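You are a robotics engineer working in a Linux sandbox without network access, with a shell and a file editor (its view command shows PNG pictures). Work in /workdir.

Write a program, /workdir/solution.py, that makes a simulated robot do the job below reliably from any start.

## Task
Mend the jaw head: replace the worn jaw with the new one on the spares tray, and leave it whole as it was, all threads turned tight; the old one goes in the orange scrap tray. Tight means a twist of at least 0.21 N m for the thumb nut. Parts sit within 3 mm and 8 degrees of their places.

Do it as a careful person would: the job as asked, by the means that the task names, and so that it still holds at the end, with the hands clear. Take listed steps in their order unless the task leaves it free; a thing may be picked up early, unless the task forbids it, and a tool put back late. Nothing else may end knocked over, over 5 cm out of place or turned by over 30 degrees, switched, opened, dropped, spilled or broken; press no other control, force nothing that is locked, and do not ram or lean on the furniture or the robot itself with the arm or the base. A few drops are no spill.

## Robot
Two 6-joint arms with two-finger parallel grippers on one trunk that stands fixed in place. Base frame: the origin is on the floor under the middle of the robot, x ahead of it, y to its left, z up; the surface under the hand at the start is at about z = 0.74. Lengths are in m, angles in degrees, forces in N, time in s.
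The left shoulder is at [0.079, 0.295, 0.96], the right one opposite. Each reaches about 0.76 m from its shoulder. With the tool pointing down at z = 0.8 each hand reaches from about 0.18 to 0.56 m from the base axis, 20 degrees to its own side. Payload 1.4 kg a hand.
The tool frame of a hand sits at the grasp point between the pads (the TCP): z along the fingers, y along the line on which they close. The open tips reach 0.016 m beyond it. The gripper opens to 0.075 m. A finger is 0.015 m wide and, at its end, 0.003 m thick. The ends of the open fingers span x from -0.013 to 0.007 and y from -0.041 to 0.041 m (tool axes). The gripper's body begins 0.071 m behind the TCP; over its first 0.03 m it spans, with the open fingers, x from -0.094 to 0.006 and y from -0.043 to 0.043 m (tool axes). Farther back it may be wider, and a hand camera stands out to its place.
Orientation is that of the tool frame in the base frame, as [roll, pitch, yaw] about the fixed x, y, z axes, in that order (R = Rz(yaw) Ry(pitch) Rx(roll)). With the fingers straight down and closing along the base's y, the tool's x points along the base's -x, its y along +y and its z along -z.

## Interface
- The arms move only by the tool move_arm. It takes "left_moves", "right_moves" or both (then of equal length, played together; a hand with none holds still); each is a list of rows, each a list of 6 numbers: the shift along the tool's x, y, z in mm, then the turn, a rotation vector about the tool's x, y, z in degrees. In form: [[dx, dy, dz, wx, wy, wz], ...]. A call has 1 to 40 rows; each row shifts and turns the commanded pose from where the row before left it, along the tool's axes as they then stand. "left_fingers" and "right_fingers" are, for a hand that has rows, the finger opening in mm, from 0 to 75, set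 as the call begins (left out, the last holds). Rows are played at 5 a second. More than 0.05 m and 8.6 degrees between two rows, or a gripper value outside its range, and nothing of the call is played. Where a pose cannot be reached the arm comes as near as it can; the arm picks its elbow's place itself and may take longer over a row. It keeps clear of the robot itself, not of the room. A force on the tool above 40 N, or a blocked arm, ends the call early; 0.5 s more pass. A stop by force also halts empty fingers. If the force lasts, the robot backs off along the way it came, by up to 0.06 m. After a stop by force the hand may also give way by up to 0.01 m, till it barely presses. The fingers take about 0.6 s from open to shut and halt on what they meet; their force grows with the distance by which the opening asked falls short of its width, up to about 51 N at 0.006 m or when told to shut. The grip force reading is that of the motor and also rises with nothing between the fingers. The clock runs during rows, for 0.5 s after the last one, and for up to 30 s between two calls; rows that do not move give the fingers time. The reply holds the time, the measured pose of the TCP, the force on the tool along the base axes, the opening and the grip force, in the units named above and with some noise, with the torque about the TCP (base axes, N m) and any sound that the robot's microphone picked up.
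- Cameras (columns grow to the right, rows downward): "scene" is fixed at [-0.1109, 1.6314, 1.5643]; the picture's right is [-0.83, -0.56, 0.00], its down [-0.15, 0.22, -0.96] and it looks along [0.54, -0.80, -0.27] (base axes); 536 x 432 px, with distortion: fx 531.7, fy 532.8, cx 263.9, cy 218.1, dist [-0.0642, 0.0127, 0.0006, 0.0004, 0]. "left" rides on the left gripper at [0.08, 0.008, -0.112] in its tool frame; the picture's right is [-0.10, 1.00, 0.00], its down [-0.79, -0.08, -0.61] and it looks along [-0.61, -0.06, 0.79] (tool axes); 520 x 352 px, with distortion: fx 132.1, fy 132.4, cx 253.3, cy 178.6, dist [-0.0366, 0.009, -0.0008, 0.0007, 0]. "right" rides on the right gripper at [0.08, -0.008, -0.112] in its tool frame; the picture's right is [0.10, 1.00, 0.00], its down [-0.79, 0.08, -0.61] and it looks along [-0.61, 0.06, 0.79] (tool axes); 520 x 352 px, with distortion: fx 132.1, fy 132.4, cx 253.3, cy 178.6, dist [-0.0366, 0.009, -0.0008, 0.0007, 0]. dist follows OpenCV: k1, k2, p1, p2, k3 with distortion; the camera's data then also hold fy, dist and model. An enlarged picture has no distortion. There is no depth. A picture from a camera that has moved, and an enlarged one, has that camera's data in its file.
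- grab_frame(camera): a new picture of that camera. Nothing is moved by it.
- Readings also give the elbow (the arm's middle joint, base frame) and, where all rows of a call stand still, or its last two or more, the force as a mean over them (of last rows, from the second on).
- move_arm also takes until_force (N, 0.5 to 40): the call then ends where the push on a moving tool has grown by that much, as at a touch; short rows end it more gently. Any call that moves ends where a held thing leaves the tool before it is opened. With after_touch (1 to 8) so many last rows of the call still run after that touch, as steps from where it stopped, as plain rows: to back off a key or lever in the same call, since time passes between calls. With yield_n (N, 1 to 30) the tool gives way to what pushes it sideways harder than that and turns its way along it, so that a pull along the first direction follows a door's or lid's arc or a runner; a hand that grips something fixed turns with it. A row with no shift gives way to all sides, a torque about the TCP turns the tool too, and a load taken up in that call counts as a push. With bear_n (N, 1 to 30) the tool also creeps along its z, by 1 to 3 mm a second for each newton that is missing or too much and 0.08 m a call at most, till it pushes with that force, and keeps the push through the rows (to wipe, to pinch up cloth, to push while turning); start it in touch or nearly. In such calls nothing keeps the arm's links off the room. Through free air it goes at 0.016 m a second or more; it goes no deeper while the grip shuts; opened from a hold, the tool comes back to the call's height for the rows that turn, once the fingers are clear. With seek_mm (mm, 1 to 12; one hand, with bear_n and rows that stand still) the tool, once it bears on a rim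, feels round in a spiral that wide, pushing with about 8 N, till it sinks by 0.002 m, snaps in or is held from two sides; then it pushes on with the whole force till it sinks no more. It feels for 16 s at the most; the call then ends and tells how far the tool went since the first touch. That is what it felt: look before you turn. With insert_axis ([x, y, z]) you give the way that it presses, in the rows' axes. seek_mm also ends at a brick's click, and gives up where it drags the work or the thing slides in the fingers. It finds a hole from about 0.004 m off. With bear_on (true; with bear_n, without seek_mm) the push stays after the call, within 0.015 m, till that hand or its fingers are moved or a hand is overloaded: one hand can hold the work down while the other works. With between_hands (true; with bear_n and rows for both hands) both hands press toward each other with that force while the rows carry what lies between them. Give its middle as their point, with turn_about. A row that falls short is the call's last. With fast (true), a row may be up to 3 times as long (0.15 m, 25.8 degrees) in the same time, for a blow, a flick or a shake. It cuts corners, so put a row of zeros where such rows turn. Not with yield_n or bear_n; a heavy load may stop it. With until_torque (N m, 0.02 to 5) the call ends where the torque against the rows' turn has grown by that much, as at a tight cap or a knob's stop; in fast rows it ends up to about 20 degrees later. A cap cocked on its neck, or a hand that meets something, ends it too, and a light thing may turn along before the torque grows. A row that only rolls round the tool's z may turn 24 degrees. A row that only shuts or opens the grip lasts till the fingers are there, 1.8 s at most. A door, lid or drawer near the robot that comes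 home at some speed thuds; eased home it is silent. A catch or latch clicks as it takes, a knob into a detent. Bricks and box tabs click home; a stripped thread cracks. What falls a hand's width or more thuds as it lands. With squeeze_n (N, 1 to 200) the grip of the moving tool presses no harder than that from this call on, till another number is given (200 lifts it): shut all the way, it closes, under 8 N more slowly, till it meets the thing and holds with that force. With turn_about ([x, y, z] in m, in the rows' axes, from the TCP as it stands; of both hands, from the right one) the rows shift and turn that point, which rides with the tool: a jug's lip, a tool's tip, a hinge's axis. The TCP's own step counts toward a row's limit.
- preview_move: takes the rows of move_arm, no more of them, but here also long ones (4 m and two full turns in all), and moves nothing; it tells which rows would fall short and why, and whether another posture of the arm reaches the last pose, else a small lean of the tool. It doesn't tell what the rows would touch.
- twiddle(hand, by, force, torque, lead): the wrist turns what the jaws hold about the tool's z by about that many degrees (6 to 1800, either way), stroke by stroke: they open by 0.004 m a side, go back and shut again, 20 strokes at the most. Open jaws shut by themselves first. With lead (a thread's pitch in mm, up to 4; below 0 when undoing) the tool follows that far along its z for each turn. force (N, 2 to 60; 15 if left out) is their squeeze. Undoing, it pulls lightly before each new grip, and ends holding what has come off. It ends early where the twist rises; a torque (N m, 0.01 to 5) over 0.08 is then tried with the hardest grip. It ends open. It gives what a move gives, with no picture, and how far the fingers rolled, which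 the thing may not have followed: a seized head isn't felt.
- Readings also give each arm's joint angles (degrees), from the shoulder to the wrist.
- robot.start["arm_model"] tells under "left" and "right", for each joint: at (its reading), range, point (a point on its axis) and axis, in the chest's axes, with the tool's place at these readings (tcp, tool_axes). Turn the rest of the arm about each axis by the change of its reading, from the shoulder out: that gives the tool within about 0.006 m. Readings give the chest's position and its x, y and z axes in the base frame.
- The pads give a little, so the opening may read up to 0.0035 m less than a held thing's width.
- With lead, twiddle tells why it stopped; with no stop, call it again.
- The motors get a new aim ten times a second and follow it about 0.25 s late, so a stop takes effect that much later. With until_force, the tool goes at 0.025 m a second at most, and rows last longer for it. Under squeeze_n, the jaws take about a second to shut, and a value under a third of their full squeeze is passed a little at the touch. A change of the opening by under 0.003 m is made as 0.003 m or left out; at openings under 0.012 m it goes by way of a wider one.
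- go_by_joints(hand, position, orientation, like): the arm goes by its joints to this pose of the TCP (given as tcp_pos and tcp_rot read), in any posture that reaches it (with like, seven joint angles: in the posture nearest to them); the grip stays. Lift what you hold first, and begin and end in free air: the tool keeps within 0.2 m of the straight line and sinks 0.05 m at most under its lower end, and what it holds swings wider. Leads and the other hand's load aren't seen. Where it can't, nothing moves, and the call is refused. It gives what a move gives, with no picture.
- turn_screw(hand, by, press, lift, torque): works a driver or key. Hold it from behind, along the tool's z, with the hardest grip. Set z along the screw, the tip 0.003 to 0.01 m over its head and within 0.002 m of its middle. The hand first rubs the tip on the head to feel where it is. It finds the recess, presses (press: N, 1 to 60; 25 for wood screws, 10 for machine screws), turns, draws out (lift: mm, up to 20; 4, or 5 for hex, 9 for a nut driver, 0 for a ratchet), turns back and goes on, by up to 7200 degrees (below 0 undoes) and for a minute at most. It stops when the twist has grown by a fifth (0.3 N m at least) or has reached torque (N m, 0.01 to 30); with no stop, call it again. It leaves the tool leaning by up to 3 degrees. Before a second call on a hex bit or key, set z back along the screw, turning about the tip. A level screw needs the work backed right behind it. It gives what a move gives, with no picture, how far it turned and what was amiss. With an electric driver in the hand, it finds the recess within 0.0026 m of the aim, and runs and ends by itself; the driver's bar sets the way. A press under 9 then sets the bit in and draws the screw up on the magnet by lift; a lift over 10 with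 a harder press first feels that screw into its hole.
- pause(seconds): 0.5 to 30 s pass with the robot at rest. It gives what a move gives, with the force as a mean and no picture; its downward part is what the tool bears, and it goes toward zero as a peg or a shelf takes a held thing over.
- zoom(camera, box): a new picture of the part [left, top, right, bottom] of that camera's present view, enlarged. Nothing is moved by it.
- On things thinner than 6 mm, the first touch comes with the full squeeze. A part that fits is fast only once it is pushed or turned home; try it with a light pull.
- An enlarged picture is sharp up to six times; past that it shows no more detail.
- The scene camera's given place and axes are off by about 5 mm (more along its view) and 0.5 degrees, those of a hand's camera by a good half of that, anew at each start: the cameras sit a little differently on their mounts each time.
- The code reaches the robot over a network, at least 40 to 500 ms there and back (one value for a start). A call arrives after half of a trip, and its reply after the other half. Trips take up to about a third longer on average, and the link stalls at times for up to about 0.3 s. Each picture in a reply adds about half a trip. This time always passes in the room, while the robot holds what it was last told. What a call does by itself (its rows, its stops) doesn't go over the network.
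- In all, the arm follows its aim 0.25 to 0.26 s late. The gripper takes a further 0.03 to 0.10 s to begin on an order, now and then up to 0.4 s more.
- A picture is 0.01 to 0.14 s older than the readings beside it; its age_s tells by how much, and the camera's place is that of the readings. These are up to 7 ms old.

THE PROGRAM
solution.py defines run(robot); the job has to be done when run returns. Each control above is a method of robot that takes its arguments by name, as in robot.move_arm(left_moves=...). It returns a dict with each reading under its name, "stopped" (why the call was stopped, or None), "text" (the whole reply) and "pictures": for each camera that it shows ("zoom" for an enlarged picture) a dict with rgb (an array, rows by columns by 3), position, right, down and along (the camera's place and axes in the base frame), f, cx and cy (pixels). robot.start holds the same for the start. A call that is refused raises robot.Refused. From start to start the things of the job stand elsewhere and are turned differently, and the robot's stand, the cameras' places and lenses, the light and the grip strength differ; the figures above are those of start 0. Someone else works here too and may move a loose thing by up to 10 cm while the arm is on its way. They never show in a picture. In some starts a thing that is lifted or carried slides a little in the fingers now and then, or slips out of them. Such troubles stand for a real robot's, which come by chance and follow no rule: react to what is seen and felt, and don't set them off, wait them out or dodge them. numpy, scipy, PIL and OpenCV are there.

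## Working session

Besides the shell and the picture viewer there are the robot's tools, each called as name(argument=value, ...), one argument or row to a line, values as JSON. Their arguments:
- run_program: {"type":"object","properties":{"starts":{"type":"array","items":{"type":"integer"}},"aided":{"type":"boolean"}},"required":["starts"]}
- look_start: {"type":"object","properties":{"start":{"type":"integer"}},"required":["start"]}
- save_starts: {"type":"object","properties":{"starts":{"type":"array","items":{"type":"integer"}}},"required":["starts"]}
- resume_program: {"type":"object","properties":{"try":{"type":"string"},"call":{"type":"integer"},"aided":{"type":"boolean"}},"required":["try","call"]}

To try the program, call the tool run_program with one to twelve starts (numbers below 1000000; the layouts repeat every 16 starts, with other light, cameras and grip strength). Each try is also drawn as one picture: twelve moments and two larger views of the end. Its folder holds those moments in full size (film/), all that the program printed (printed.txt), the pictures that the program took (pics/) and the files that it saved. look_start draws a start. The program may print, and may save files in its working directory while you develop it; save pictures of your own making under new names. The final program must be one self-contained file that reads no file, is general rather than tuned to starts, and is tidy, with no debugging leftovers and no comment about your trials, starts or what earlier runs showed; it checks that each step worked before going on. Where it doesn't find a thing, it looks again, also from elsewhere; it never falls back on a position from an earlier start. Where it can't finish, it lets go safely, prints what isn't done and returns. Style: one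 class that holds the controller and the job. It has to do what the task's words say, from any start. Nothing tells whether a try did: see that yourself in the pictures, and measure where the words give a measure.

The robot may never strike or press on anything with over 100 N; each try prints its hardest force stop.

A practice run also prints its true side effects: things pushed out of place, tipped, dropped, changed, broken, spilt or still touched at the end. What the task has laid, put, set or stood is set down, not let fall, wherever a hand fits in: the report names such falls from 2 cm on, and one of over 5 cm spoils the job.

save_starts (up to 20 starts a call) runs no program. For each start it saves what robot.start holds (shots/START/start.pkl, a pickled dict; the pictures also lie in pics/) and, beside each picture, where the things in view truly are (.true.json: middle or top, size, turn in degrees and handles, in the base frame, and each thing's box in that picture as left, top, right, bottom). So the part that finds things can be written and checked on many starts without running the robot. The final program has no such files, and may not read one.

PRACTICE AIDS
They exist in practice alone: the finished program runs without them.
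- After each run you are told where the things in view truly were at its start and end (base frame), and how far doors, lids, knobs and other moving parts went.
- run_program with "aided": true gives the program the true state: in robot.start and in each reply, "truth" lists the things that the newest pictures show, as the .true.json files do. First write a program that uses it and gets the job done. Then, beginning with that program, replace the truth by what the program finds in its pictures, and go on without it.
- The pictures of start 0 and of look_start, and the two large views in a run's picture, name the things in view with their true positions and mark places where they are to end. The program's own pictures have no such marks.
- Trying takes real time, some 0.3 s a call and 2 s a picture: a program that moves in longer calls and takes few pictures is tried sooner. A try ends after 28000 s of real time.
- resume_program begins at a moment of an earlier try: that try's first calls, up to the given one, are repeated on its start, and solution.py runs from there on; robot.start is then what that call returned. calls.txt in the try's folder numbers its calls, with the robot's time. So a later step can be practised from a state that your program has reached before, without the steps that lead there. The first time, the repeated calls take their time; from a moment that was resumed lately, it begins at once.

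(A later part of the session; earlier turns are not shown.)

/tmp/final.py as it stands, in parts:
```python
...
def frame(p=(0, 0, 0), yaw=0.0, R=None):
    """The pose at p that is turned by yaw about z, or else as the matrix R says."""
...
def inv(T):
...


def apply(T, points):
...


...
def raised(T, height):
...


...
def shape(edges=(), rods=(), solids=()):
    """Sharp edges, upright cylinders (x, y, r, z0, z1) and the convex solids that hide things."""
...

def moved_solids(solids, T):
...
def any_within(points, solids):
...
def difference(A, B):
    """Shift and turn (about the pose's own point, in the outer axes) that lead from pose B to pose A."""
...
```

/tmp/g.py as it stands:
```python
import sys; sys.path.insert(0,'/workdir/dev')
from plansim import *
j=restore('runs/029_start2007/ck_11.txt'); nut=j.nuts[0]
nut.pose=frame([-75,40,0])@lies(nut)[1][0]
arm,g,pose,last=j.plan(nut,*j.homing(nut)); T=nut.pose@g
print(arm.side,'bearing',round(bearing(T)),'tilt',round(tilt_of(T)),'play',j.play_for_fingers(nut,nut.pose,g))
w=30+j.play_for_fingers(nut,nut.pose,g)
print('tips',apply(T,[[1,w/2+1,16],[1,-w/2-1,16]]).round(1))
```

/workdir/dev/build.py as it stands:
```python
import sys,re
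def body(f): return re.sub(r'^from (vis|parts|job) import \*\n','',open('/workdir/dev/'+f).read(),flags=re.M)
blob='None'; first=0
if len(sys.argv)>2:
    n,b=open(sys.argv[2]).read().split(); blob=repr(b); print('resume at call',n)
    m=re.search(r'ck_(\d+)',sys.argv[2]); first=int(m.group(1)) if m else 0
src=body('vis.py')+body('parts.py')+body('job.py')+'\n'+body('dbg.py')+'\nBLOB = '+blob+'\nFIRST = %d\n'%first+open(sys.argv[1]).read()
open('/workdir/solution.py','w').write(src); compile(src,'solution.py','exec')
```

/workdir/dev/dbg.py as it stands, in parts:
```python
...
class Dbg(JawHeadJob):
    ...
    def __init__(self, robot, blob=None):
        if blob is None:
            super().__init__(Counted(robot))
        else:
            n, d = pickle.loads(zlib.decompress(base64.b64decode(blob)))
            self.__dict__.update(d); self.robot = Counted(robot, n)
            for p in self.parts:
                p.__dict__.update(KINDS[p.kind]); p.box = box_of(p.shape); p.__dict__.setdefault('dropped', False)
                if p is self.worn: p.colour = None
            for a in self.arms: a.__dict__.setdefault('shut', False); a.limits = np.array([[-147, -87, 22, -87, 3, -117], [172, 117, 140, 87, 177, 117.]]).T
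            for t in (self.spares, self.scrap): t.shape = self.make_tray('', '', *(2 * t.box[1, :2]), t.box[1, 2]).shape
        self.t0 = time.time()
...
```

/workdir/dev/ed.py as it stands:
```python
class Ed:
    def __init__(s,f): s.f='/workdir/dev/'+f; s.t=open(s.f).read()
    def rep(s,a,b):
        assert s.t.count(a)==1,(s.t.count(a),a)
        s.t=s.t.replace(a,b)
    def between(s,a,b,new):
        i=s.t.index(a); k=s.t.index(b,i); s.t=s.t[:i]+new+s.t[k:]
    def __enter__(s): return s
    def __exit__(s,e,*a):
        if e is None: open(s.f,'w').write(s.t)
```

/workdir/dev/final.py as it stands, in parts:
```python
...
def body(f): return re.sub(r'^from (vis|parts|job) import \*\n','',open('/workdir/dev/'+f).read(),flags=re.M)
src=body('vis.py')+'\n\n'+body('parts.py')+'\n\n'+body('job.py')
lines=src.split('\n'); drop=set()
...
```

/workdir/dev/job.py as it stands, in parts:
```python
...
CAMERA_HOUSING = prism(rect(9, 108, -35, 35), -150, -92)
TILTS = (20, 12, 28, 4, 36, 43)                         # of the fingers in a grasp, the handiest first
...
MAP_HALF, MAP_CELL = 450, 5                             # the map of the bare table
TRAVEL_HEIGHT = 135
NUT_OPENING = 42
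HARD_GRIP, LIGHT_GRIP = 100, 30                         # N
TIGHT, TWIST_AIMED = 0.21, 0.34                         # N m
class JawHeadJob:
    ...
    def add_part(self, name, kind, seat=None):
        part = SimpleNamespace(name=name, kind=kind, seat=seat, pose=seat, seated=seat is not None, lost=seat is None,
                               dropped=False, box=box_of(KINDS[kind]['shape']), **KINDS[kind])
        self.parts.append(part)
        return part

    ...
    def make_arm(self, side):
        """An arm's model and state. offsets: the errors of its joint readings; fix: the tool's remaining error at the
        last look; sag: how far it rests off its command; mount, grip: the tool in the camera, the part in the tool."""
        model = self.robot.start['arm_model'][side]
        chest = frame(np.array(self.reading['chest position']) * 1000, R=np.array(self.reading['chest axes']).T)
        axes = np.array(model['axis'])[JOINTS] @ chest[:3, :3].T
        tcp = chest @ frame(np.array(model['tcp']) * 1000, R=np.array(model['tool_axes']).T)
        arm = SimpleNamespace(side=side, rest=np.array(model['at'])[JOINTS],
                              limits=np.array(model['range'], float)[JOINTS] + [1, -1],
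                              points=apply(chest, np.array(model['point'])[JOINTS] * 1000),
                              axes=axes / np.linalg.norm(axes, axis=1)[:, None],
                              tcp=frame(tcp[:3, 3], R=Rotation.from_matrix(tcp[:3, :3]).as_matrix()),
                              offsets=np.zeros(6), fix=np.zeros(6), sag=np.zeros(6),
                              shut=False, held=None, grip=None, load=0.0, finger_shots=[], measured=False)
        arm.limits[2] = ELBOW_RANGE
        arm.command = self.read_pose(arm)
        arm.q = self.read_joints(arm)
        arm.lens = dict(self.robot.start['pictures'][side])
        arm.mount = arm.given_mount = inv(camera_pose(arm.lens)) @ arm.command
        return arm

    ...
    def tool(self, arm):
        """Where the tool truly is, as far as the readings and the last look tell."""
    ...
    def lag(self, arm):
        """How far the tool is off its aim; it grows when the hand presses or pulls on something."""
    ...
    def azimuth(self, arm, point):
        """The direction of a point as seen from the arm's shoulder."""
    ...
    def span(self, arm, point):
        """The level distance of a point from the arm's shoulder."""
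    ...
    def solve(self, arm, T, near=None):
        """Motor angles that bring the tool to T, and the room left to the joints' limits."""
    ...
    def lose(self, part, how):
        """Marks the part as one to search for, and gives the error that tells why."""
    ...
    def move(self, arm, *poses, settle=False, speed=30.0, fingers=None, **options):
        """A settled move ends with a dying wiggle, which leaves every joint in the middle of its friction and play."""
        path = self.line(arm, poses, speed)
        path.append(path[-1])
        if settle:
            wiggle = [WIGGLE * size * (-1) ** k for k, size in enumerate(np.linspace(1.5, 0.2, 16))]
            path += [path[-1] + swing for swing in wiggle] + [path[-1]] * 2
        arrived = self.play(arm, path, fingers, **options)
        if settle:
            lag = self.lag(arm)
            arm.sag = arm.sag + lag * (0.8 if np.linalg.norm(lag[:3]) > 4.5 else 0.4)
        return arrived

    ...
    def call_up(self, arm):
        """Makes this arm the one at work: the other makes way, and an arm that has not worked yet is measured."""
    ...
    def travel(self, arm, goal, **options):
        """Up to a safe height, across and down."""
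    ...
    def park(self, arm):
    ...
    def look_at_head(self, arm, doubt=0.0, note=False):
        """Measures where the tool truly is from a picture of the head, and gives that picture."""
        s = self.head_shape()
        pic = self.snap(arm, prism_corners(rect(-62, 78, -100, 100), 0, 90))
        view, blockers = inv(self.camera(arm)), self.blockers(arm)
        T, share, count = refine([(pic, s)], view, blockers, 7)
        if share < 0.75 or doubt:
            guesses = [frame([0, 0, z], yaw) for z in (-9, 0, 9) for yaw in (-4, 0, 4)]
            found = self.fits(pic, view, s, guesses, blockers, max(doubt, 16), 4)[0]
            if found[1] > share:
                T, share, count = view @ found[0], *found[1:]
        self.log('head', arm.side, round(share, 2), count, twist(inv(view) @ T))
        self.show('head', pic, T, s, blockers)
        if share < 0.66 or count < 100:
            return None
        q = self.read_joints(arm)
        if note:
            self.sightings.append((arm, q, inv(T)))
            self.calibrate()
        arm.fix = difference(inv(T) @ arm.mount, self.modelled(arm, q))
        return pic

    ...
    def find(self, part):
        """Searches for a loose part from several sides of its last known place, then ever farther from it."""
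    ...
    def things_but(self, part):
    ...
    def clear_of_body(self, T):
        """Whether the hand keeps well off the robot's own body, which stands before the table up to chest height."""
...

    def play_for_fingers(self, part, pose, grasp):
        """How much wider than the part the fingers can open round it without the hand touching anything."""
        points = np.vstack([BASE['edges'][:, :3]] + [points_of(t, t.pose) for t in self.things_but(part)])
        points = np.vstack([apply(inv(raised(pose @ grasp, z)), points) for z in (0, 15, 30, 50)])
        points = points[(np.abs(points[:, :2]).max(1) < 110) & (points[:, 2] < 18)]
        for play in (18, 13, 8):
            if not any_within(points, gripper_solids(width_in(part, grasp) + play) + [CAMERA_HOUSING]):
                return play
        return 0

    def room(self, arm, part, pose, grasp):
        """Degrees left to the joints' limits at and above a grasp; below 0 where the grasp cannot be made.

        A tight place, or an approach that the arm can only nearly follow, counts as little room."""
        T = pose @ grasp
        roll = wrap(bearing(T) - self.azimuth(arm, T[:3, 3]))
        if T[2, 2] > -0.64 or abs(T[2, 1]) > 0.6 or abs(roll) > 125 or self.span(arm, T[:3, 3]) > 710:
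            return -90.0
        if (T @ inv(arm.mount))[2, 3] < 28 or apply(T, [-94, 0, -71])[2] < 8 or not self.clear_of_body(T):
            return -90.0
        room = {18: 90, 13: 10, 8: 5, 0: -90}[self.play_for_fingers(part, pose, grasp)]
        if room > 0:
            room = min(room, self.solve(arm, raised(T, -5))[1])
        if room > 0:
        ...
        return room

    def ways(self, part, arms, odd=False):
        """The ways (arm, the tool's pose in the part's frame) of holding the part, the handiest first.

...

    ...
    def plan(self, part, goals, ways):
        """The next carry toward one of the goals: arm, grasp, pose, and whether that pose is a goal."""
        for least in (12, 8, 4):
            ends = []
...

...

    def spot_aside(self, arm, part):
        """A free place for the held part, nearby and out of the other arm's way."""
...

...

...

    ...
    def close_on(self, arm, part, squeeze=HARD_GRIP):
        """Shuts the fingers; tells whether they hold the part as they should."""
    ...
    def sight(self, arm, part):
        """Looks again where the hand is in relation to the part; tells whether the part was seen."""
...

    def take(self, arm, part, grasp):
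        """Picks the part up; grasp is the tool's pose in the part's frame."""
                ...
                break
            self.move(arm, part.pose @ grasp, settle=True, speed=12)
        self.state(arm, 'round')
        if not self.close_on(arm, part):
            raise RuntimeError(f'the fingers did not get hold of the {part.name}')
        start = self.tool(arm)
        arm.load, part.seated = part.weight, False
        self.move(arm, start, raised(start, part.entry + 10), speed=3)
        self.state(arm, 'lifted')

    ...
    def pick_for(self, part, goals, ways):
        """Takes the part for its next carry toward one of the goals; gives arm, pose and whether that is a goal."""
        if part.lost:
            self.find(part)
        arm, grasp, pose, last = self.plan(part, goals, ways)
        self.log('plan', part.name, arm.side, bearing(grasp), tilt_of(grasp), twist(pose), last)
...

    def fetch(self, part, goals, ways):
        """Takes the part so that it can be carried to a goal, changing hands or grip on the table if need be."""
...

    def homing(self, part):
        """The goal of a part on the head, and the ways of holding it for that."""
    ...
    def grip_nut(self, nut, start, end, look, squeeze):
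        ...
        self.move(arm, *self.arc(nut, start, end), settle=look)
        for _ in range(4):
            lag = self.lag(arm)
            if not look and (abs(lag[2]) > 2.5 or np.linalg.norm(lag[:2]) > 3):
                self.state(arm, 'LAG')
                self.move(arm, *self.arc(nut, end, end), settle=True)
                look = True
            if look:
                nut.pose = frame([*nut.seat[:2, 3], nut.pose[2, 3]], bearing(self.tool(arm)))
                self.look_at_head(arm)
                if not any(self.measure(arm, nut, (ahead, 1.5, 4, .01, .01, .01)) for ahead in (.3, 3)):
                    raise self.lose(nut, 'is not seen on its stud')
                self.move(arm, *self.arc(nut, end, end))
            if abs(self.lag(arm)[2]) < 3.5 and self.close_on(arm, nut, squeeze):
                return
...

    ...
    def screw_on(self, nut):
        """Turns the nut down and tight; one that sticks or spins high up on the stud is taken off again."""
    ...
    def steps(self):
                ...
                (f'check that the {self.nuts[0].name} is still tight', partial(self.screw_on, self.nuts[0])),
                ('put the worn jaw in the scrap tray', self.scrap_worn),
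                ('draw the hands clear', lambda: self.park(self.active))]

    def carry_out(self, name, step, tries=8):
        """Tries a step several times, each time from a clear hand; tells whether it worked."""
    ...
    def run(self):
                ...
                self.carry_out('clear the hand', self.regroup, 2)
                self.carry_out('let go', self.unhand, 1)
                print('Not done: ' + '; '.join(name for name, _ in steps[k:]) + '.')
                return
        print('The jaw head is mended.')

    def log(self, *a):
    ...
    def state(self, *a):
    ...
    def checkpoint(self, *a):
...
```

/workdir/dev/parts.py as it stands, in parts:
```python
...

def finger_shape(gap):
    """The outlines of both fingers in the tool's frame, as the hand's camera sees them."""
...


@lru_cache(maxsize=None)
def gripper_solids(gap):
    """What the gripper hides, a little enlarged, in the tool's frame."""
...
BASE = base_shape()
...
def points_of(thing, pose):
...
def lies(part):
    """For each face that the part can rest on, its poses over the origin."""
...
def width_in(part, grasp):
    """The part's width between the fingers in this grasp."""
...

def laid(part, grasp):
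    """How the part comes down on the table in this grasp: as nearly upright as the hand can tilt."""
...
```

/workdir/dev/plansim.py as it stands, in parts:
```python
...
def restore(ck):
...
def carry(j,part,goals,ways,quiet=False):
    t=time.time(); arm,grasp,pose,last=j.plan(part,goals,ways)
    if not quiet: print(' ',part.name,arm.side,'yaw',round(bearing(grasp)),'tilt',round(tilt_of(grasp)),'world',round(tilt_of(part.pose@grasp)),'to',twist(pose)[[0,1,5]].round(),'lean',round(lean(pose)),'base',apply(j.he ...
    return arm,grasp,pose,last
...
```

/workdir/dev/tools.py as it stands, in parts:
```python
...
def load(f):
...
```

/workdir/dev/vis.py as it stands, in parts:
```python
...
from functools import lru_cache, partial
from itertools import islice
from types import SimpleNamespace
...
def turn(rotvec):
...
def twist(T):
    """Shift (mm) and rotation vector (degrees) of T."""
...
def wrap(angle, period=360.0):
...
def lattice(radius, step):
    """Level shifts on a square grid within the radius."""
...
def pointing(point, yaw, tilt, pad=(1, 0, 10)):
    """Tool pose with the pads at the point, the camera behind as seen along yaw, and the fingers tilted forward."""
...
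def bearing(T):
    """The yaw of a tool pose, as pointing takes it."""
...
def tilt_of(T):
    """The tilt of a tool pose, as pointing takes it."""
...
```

```bash
cd /workdir/dev; cp job.py job_030.py; cp parts.py parts_030.py; python3 - <<'EOF'
from ed import Ed
with Ed('parts.py') as e:
    e.rep('''def finger_shape(gap):''','''@lru_cache(maxsize=None)
def finger_shape(gap):''')
with Ed('job.py') as e:
    e.rep('''TRAVEL_HEIGHT = 135
''','''MOST_SAG = np.array([8, 8, 8, 2.5, 2.5, 2.5])           # more than this is an obstacle, not the joints' friction
TRAVEL_HEIGHT = 135
''')
    e.rep('''            arm.sag = arm.sag + lag * (0.8 if np.linalg.norm(lag[:3]) > 4.5 else 0.4)
''','''            arm.sag = np.clip(arm.sag + lag * (0.8 if np.linalg.norm(lag[:3]) > 4.5 else 0.4), -MOST_SAG, MOST_SAG)
''')
    e.rep('''                               dropped=False, box=''','''                               dropped=False, barred=[], box=''')
    e.between('''        points = np.vstack([BASE['edges'][:, :3]] + [points_of(t, t.pose) for t in self.things_but(part)])''','''    def room(self''','''        things, approach = self.things_but(part), [raised(pose @ grasp, z) for z in (0, 15, 30, 50)]
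        solids = BASE['solids'] + [s for t in things for s in moved_solids(t.shape['solids'], raised(t.pose, -2))]
        points = np.vstack([BASE['edges'][:, :3]] + [points_of(t, t.pose) for t in things])
        points = np.vstack([apply(inv(T), points) for T in approach])
        points = points[(np.abs(points[:, :2]).max(1) < 110) & (points[:, 2] < 18)]
        for play in (18, 13, 8):
            gap = width_in(part, grasp) + play
            if not any_within(points, gripper_solids(gap) + [CAMERA_HOUSING]):
                if not any_within(np.vstack([apply(T, finger_shape(gap)['edges'][:, :3]) for T in approach]), solids):
                    return play
        return 0

''')
    e.rep('''        room = {18: 90, 13: 10, 8: 5, 0: -90}''','''        if any(np.linalg.norm(difference(T, blocked)) < 25 for blocked in part.barred):
            return -90.0
        room = {18: 90, 13: 10, 8: 5, 0: -90}''')
    e.rep('''            self.move(arm, part.pose @ grasp, settle=True, speed=12)
''','''            goal, sag = part.pose @ grasp, arm.sag
            self.move(arm, goal, settle=True, speed=12)
            self.log('descent', difference(self.tool(arm), goal))
            if self.tool(arm)[2, 3] > goal[2, 3] + 7:
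                arm.sag, part.barred = sag, part.barred + [goal]
                raise RuntimeError(f'the hand does not get down to the {part.name} that way')
''')
    e.rep('''        arm.load, part.seated = part.weight, False
        self.move(arm, start,''','''        arm.load, part.seated, part.barred = part.weight, False, []
        self.move(arm, start,''')
    e.rep('''                self.carry_out('let go', self.unhand, 1)
''','''                self.carry_out('let go', self.unhand, 1)
                self.carry_out(*steps[-1], 1)
''')
    e.rep('''for name, _ in steps[k:]) + '.')''','''for name, _ in steps[k:-1] or steps[k:]) + '.')''')
    e.rep("('put the worn jaw in the scrap tray', self.scrap_worn)","('see that the worn jaw is in the scrap tray', self.scrap_worn)")
with Ed('dbg.py') as e:
    e.rep("p.__dict__.setdefault('dropped', False)","p.__dict__.setdefault('dropped', False); p.__dict__.setdefault('barred', [])")
EOF
cd ..; python3 /tmp/g.py; cat > dev/hugsim.py <<'EOF'
"""can a part that lies against the base plate be fetched? usage: ck kind"""
import sys; sys.path.insert(0,'/workdir/dev')
from plansim import *
for lie in map(int,sys.argv[3].split(',')):
  out=[]
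  for p in [(-74,y) for y in range(-90,91,30)]+[(x,s*y) for s in (1,-1) for x,y in ((-45,108),(-28,108),(0,130),(28,108),(60,108))]+[(94,y) for y in (-70,0,70)]:
    j=restore(sys.argv[1]); part=j.nuts[0]; t=time.time()
    if sys.argv[2]=='bare':
        for q,at in ((j.ring,(-190,-120)),(j.bridge,(-60,330))): q.pose=frame([*at,0])
        j.nuts[1].pose=frame([-200,250,0])
    part.pose=frame([*p,0])@lies(part)[lie][0]
    try: r=fetch(j,part,*j.homing(part),quiet=True)
    except RuntimeError as e: r='FAIL'
    out.append('%s:%s(%ds)'%(p,r,time.time()-t))
  print(sys.argv[1][5:],sys.argv[2],'lie',lie,' '.join(out).replace(', ',','),flush=True)
EOF
(timeout 560 python3 dev/hugsim.py runs/029_start2007/ck_11.txt whole 0,1 > /tmp/a.txt &  timeout 560 python3 dev/hugsim.py runs/029_start2007/ck_11.txt bare 0,1 > /tmp/b.txt; wait); cat /tmp/a.txt /tmp/b.txt
```

```text
029_start2007/ck_11.txt whole lie 0 (-74,-90):0(0s) (-74,-60):1(0s) (-74,-30):FAIL(1s) (-74,0):1(0s) (-74,30):FAIL(1s) (-74,60):1(0s) (-74,90):0(0s) (-45,108):0(0s) (-28,108):FAIL(1s) (0,130):0(0s) (28,108):FAIL(1s) (60,108):1(0s) (-45,-108):0(0s) (-28,-108):FAIL(1s) (0,-130):1(0s) (28,-108):FAIL(1s) (60,-108):FAIL(2s) (94,-70):FAIL(2s) (94,0):FAIL(1s) (94,70):FAIL(1s)
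029_start2007/ck_11.txt whole lie 1 (-74,-90):2(0s) (-74,-60):2(0s) (-74,-30):FAIL(0s) (-74,0):2(1s) (-74,30):FAIL(0s) (-74,60):FAIL(0s) (-74,90):2(0s) (-45,108):2(0s) (-28,108):FAIL(0s) (0,130):2(0s) (28,108):FAIL(0s) (60,108):2(0s) (-45,-108):2(1s) (-28,-108):FAIL(0s) (0,-130):2(1s) (28,-108):FAIL(0s) (60,-108):FAIL(0s) (94,-70):FAIL(0s) (94,0):FAIL(0s) (94,70):FAIL(0s)
029_start2007/ck_11.txt bare lie 0 (-74,-90):0(0s) (-74,-60):0(0s) (-74,-30):0(0s) (-74,0):0(0s) (-74,30):0(0s) (-74,60):0(0s) (-74,90):0(0s) (-45,108):0(0s) (-28,108):FAIL(1s) (0,130):0(0s) (28,108):FAIL(1s) (60,108):1(0s) (-45,-108):0(0s) (-28,-108):FAIL(1s) (0,-130):0(0s) (28,-108):FAIL(1s) (60,-108):FAIL(2s) (94,-70):FAIL(2s) (94,0):FAIL(1s) (94,70):FAIL(1s)
029_start2007/ck_11.txt bare lie 1 (-74,-90):2(0s) (-74,-60):2(0s) (-74,-30):2(0s) (-74,0):2(0s) (-74,30):2(0s) (-74,60):2(1s) (-74,90):2(0s) (-45,108):2(0s) (-28,108):FAIL(0s) (0,130):2(0s) (28,108):FAIL(0s) (60,108):2(0s) (-45,-108):2(0s) (-28,-108):FAIL(0s) (0,-130):2(0s) (28,-108):FAIL(0s) (60,-108):FAIL(0s) (94,-70):FAIL(0s) (94,0):FAIL(0s) (94,70):FAIL(0s)Traceback (most recent call last):
  File "/tmp/g.py", line 5, in <module>
    arm,g,pose,last=j.plan(nut,*j.homing(nut)); T=nut.pose@g
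                    ~~~~~~^^^^^^^^^^^^^^^^^^^^
  File "/workdir/dev/job.py", line 776, in plan
    raise self.lose(part, 'cannot be carried from where it lies')
RuntimeError: the right thumb nut cannot be carried from where it lies
```

```bash
cd /workdir/dev; python3 - <<'EOF'
from ed import Ed
with Ed('job.py') as e:
    e.between('''    def play_for_fingers(self''','''    def ways(self''','''    def edges_but(self, part):
        return np.vstack([BASE['edges'][:, :3]] + [points_of(t, t.pose) for t in self.things_but(part)])

    def fitting_gap(self, part, T, gaps):
        """The first of these openings with which the hand can come down to T and touch nothing but the part."""
        approach, edges = [raised(T, z) for z in (0, 15, 30, 50)], self.edges_but(part)
        solids = [s for t in self.things_but(part) for s in moved_solids(t.shape['solids'], raised(t.pose, -2))]
        points = np.vstack([apply(inv(A), edges) for A in approach])
        points = points[(np.abs(points[:, :2]).max(1) < 110) & (points[:, 2] < 18)]
        for gap in gaps:
            if not any_within(points, gripper_solids(gap) + [CAMERA_HOUSING]):
                fingers = np.vstack([apply(A, finger_shape(gap)['edges'][:, :3]) for A in approach])
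                if not any_within(fingers, BASE['solids'] + solids):
                    return gap
        return None

    def room(self, arm, part, pose, grasp, gaps=None):
        """Degrees left to the joints' limits at and above a grasp; below 0 where the grasp cannot be made.

        A tight place, or an approach that the arm can only nearly follow, counts as little room."""
        T, gaps = pose @ grasp, gaps or openings(part, grasp)
        roll = wrap(bearing(T) - self.azimuth(arm, T[:3, 3]))
        if T[2, 2] > -0.64 or abs(T[2, 1]) > 0.6 or abs(roll) > 125 or self.span(arm, T[:3, 3]) > 710:
            return -90.0
        if (T @ inv(arm.mount))[2, 3] < 28 or apply(T, [-94, 0, -71])[2] < 8 or not self.clear_of_body(T):
            return -90.0
        if any(np.linalg.norm(difference(T, blocked)) < 15 for blocked in part.barred):
            return -90.0
        room = dict(zip(gaps, (90, 10, 5))).get(self.fitting_gap(part, T, gaps), -90)
        if room > 0:
            room = min(room, self.solve(arm, raised(T, -5))[1])
        if room > 0:
            above = self.solve(arm, raised(T, max(40, TRAVEL_HEIGHT - 25 - T[2, 3])))[1]
            room = min(room, max(above, 5) if above > -10 else above)
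        return room

''')
    e.rep('''        """The next carry toward one of the goals: arm, grasp, pose, and whether that pose is a goal."""''',
          '''        """The next carry toward one of the goals, if there is one: arm, grasp, pose, and whether that is a goal."""''')
    e.rep('''        raise self.lose(part, 'cannot be carried from where it lies')

    def relays''','''        return None

    def relays''')
    e.rep('''    def spot_aside(self, arm, part):''','''    def slides(self, part):
        """Ways (arm, the tool's pose in the part's frame, shift) to draw a low, hemmed-in part into the open."""
        middle, floor, edges = apply(part.pose, part.middle), points_of(part, part.pose)[:, 2].min(), self.edges_but(part)
        if part.seated or floor > 25:
            return
        walls = edges[np.abs(edges[:, 2] - floor - 15) < 17.5, :2]
        solids = moved_solids(part.shape['solids'], part.pose)
        top = next(p for p in middle + np.outer(range(90, -1, -1), [0, 0, 1]) if any_within(p[None], solids))
        now = np.linalg.norm(walls - middle[:2], axis=1).min()

        def gain(shift):
            space = [np.linalg.norm(walls - (middle + s * shift)[:2], axis=1).min() for s in (0.2, 0.4, 0.7, 1)]
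            return min(space[-1], 60) - now - 0.15 * self.head[0, :3] @ shift if min(space) > now - 1.5 else 0

        pokes = [(arm, inv(part.pose) @ pointing(top, self.azimuth(arm, top) + yaw, tilt, FINGERTIP))
                 for tilt in (*TILTS, -10, -25, 49) for yaw in sorted(range(-120, 121, 15), key=abs) for arm in self.arms]
        pokes = [(arm, poke) for arm, poke in pokes if self.room(arm, part, part.pose, poke, SHUT_GAPS) > 4]
        for shift in takewhile(lambda d: gain(d) > 12, sorted(lattice(66, 11), key=gain, reverse=True)):
            for arm, poke in pokes:
                if all(self.room(arm, part, frame(s * shift) @ part.pose, poke, SHUT_GAPS) > 4 for s in (1, 0.6, 0.3)):
                    yield arm, poke, shift

    def spot_aside(self, arm, part):''')
    e.between('''    def take(self, arm, part, grasp):''','''        if not self.close_on(arm, part):''','''    def approach(self, arm, part, grasp, opening):
        """Brings the hand down to a pose that is given in the part's frame, by looking and correcting in turn."""
        self.call_up(arm)
        goal = part.pose @ grasp
        self.travel(arm, raised(goal, max(30, 72 - goal[2, 3])), settle=True, fingers=opening)
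        for attempt in range(5):
            if not self.sight(arm, part):
                raise self.lose(part, 'is not where it was')
            goal, sag = part.pose @ grasp, arm.sag
            off = difference(self.tool(arm), goal)
            if np.linalg.norm(off[:3]) < 1.0 + 0.5 * attempt and np.linalg.norm(off[3:]) < 2.0:
                break
            self.move(arm, goal, settle=True, speed=12)
            self.log('descent', difference(self.tool(arm), goal))
            if self.tool(arm)[2, 3] > goal[2, 3] + 7:
                arm.sag, part.barred = sag, part.barred + [goal]
                raise RuntimeError(f'the hand does not get down to the {part.name} that way')
        self.state(arm, 'round')

    def slide_out(self, part):
        """Draws a part that no grasp reaches into the open, with the shut fingertips on its top."""
        for arm, poke, shift in islice(self.slides(part), 1):
            self.log('slide', arm.side, bearing(part.pose @ poke), tilt_of(part.pose @ poke), shift)
            self.approach(arm, part, inv(part.pose) @ raised(part.pose @ poke, 5), 0)
            pressed = raised(part.pose @ poke, -10)
            self.move(arm, pressed, frame(shift) @ pressed, speed=3)
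            self.state(arm, 'slid')
            self.move(arm, raised(self.tool(arm), 35), speed=8)
            part.pose, part.lost = frame(shift) @ part.pose, True
            return
        raise self.lose(part, 'cannot be carried from where it lies')

    def take(self, arm, part, grasp):
        """Picks the part up; grasp is the tool's pose in the part's frame."""
        gaps = openings(part, grasp)
        self.approach(arm, part, grasp, self.fitting_gap(part, part.pose @ grasp, gaps) or gaps[-1])
''')
    e.between('''        if part.lost:
            self.find(part)
        arm, grasp, pose, last = self.plan(part, goals, ways)''','''    def fetch(self''','''        for _ in range(4):
            if part.lost:
                self.find(part)
            carry = self.plan(part, goals, ways)
            if carry is not None:
                arm, grasp, pose, last = carry
                self.log('plan', part.name, arm.side, bearing(grasp), tilt_of(grasp), twist(pose), last)
                self.take(arm, part, grasp)
                return arm, pose, last
            self.slide_out(part)
        raise RuntimeError(f'the {part.name} does not come out into the open')

''')
    e.rep('''NUT_OPENING = 42
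''','''FINGERTIP, SHUT_GAPS = (2, 0, 16), (10, 6, 3)            # the shut fingers' end, and openings that stand for margins
NUT_OPENING = 42
''')
with Ed('parts.py') as e:
    e.rep('''def laid(part, grasp):''','''def openings(part, grasp):
    """Openings of the fingers with which they may come down round the part, the safest first."""
    return [width_in(part, grasp) + play for play in (18, 13, 8)]


def laid(part, grasp):''')
with Ed('vis.py') as e:
    e.rep('from itertools import islice','from itertools import islice, takewhile')
with Ed('plansim.py') as e:
    e.rep('''    t=time.time(); arm,grasp,pose,last=j.plan(part,goals,ways)
''','''    t=time.time()
    for k in range(4):
        c=j.plan(part,goals,ways)
        if c is not None: break
        s=next(j.slides(part),None)
        if s is None: raise RuntimeError('no carry')
        j.slid=getattr(j,'slid',[])+[(s[0].side[0],round(bearing(part.pose@s[1])),round(tilt_of(part.pose@s[1])),*map(int,s[2][:2]))]; part.pose=frame(s[2])@part.pose
    else: raise RuntimeError('slid out')
    arm,grasp,pose,last=c
''')
with Ed('hugsim.py') as e:
    e.rep("out.append('%s:%s(%ds)'%(p,r,time.time()-t))","out.append('%s:%s%s%s'%(p,r,getattr(j,'slid',''),'(%ds)'%(time.time()-t) if time.time()-t>5 else ''))")
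EOF
cd ..; grep -n "play_for_fingers" dev/job.py; (timeout 560 python3 dev/hugsim.py runs/029_start2007/ck_11.txt whole 0,1 > /tmp/a.txt 2>&1 &  timeout 560 python3 dev/hugsim.py runs/029_start2003/ck_11.txt whole 1 > /tmp/b.txt 2>&1; wait); cat /tmp/a.txt /tmp/b.txt
```

```text
029_start2007/ck_11.txt whole lie 0 (-74,-90):0 (-74,-60):1 (-74,-30):0[('r',49,28,-66,0)] (-74,0):1 (-74,30):0[('l',-43,28,-66,0)] (-74,60):1 (-74,90):0 (-45,108):0 (-28,108):0[('l',-2,20,-55,33)] (0,130):0 (28,108):0[('l',-17,20,33,44)] (60,108):1 (-45,-108):0 (-28,-108):0[('l',-28,20,-44,-44)] (0,-130):1 (28,-108):1[('r',37,28,0,-66)] (60,-108):1[('l',-23,28,-11,-55)] (94,-70):FAIL (94,0):FAIL (94,70):1[('l',-20,28,33,55)]
029_start2007/ck_11.txt whole lie 1 (-74,-90):2 (-74,-60):2 (-74,-30):2[('r',49,28,-66,0)] (-74,0):2 (-74,30):2[('l',-43,28,-66,0)] (-74,60):2[('l',-9,20,-66,0)] (-74,90):2 (-45,108):2 (-28,108):2[('l',-2,20,-55,33)] (0,130):2 (28,108):2[('l',-17,20,33,44)] (60,108):2 (-45,-108):2 (-28,-108):2[('l',-28,20,-44,-44)] (0,-130):2 (28,-108):2[('r',37,28,0,-66)] (60,-108):2[('l',-23,28,-11,-55)] (94,-70):FAIL (94,0):FAIL (94,70):2[('l',-20,28,33,55)]
029_start2003/ck_11.txt whole lie 1 (-74,-90):2 (-74,-60):2 (-74,-30):2[('r',17,20,-55,-33)] (-74,0):2 (-74,30):2[('l',0,43,-44,-44)] (-74,60):2 (-74,90):2 (-45,108):2[('r',51,20,-66,0)] (-28,108):2[('r',35,28,-44,44)] (0,130):2[('r',18,36,-55,22)] (28,108):FAIL (60,108):FAIL (-45,-108):2[('r',52,20,-55,-33)] (-28,-108):2[('r',65,20,-55,-33)] (0,-130):2[('r',45,20,0,-44)] (28,-108):2[('r',44,20,0,-66)] (60,-108):2 (94,-70):2[('r',42,20,33,-55)] (94,0):2[('r',78,20,44,-44)] (94,70):2[('r',82,28,44,-44)]
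```

```bash
cd /workdir/dev; python3 - <<'EOF'
from ed import Ed
import pickle, json, numpy as np
with Ed('job.py') as e:
    e.between('''        middle, floor, edges = apply(part.pose, part.middle), points_of''','''        if part.seated or floor > 25:''','''        middle, floor = apply(part.pose, part.middle), points_of(part, part.pose)[:, 2].min()
''')
    e.rep('''        walls = edges[np.abs(edges[:, 2] - floor - 15) < 17.5, :2]
''','''        edges = self.edges_but(part)
        walls = edges[np.abs(edges[:, 2] - floor - 15) < 17.5, :2]
''')
    e.between('''        pokes = [(arm, inv(part.pose) @ pointing(top''','''    def spot_aside''','''        pokes = [(arm, inv(part.pose) @ pointing(top, self.azimuth(arm, top) + yaw, tilt, FINGERTIP))
                 for tilt in (*TILTS, -10, -25, 49) for yaw in sorted(range(-120, 121, 15), key=abs)
                 for arm in self.arms]
        for least in (12, 4):
            roomy = [(arm, poke) for arm, poke in pokes if self.room(arm, part, part.pose, poke, SHUT_GAPS) > least]
            for shift in takewhile(lambda d: gain(d) > 12, sorted(lattice(66, 11), key=gain, reverse=True)):
                way = [frame(s * shift) @ part.pose for s in (1, 0.75, 0.5, 0.25)]
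                for arm, poke in roomy:
                    if all(self.room(arm, part, pose, poke, SHUT_GAPS) > least for pose in way):
                        yield arm, poke, shift

''')
d=pickle.load(open('/workdir/shots/1015/start.pkl','rb'))
m=json.dumps(d['arm_model'],default=lambda a:np.asarray(a).tolist())
open('x12.py','w').write('''MODEL = %s
@guarded
def run(robot):
    l = robot.grab_frame(camera='left'); r = robot.grab_frame(camera='right')
    class R:
        start = dict(r, arm_model=MODEL, pictures=dict(left=l['pictures']['left'], right=r['pictures']['right']))
        def __getattr__(s, k): return getattr(robot, k)
    job = Dbg(R()); job.robot.n = 435; job.step_number = 11
    for nut, p in zip(job.nuts, ([-70, 30, 0], [-14, 180, 0])): nut.seated, nut.lost, nut.pose = False, True, frame(p)
    job.carry_out('survey', job.survey); job.carry_out('find', lambda: job.find(job.nuts[1])); job.checkpoint('11')
    for nut in job.nuts: job.carry_out(nut.name, lambda: job.screw_on(nut))
    job.park(job.active)
'''%m)
EOF
cd ..; python3 dev/build.py dev/x12.py
```

```text
(no output)
```

resume_program(
  try="030_start1015",
  call=433,
  aided=true,
)

```text
start 1015: the program crashed; ended at 1043 s after 0 calls; force stops 0; side effects: none; picture: runs/032_start1015/film.png
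truly, at the start (base frame, m): jaw middle [0.504, 0.201, 0.781], turned 135.0 degrees; jaw middle [0.462, -0.107, 0.765], turned 16.0 degrees; cam ring middle [0.508, 0.18, 0.812], turned -90.0 degrees; funnel bridge middle [0.525, 0.18, 0.82], turned -90.0 degrees; thumb nut middle [0.525, 0.25, 0.82], turned -90.0 degrees; thumb nut middle [0.525, 0.11, 0.82], turned -90.0 degrees; worn jaw middle [0.504, 0.159, 0.781], turned -135.0 degrees; orange scrap tray top [0.64, -0.12, 0.744], turned -90.0 degrees; spares tray middle [0.465, -0.106, 0.748], turned -74.0 degrees; scrap tray middle [0.64, -0.12, 0.755], turned -90.0 degrees
truly, at the end (base frame, m): jaw middle [0.546, 0.159, 0.781], turned -45.0 degrees; jaw middle [0.504, 0.201, 0.781], turned 135.0 degrees; jaw middle [0.504, 0.159, 0.781], turned -136.0 degrees; cam ring middle [0.509, 0.18, 0.812], turned -90.0 degrees; funnel bridge middle [0.526, 0.179, 0.82], turned -90.0 degrees; thumb nut middle [0.511, 0.36, 0.747], turned -49.0 degrees; thumb nut middle [0.45, 0.22, 0.747], turned -155.0 degrees; worn jaw middle [0.643, -0.124, 0.765], turned -163.0 degrees; orange scrap tray top [0.64, -0.12, 0.744], turned -90.0 degrees; leaflet middle [0.789, 0.242, 0.873], turned -94.0 degrees; spares tray middle [0.465, -0.106, 0.748], turned -74.0 degrees; scrap tray middle [0.64, -0.12, 0.755], turned -90.0 degrees
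 runpy>", line 203, in _run_module_as_main
  File "<frozen runpy>", line 88, in _run_code
          ~~~~~~~~~~~~~~^^^^^^^^^^^^^^^
  File "<frozen runpy>", line 294, in run_path
  File "<frozen runpy>", line 98, in _run_module_code
  File "<frozen runpy>", line 88, in _run_code
  File "solution.py", line 2082, in <module>
    MODEL = {"left": {"at": [14.35, 10.84, 0.01, 89.92, 79.21, 90.24, 14.34], "range": [[-148.0, 173.0], [-88.0, 118.0], [0.0, 0.0], [2.0, 175.0], [-88.0, 88.0], [2.0, 178.0], [-118.0, 118.0]], "point": [[0.06, 0.3, -0.0409], [0.0794, 0.295, 0.0], [0.0794, 0.295, 0.0], [0.1275, 0.2827, 0.2593], [0.3715, 0.2203, 0.2725], [0.4098, 0.2105, 0.1985], [0.3716, 0.2204, 0.1632]], "axis": [[0.0, 0.0, -1.0], [0.2478, 0.9688, 0.0], [0.0, 0.0, 0.0], [0.2478, 0.9688, 0.0], [0.2478, 0.9688, 0.0], [0.9688, -0.2478, 0.0005], [-0.0015, -0.004, 1.0]], "slides": [false, false, false, false, false, false, false], "tcp": [0.3278, 0.221, 0.0321], "tool_axes": [[-1.0, 0.0002, -0.0015], [0.0002, 1.0, 0.004], [0.0015, 0.004, -1.0]]}, "right": {"at": [46.66, 22.58, 0.0, 74.63, 82.59, 89.72, 46.54], "range": [[-148.0, 173.0], [-88.0, 118.0], [0.0, 0.0], [2.0, 175.0], [-88.0, 88.0], [2.0, 178.0], [-118.0, 118.0]], "point": [[0.06, -0.3, -0.0409], [0.0737, -0.2854, 0.0], [0.0737, -0.2854, 0.0], [0.1433, -0.2117, 0.2438], [0.3152, -0.0295, 0.2726], [0.3425, -0.0005, 0.1987], [0.3154, -0.0291, 0.1633]], "axis": [[0.0, 0.0, 1.0], [-0.7273, 0.6863, 0.0], [0.0, 0.0, 0.0], [-0.7273, 0.6863, 0.0], [-0.7273, 0.6863, 0.0], [-0.6863, -0.7273, -0.0035], [-0.0012, 0.0059, -1.0]], "slides": [false, false, false, false, false, false, false], "tcp": [0.2712, -0.0284, 0.0323], "tool_axes": [[-1.0, -0.0021, 0.0011], [-0.0021, 1.0, 0.0059], [-0.0012, 0.0059, -1.0]]}}
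                                                                                                                                                                                                                                                                                                                                                                                                                                                                                                                                                                       ^^^^^
NameError: name 'false' is not defined. Did you mean: 'False'?
```

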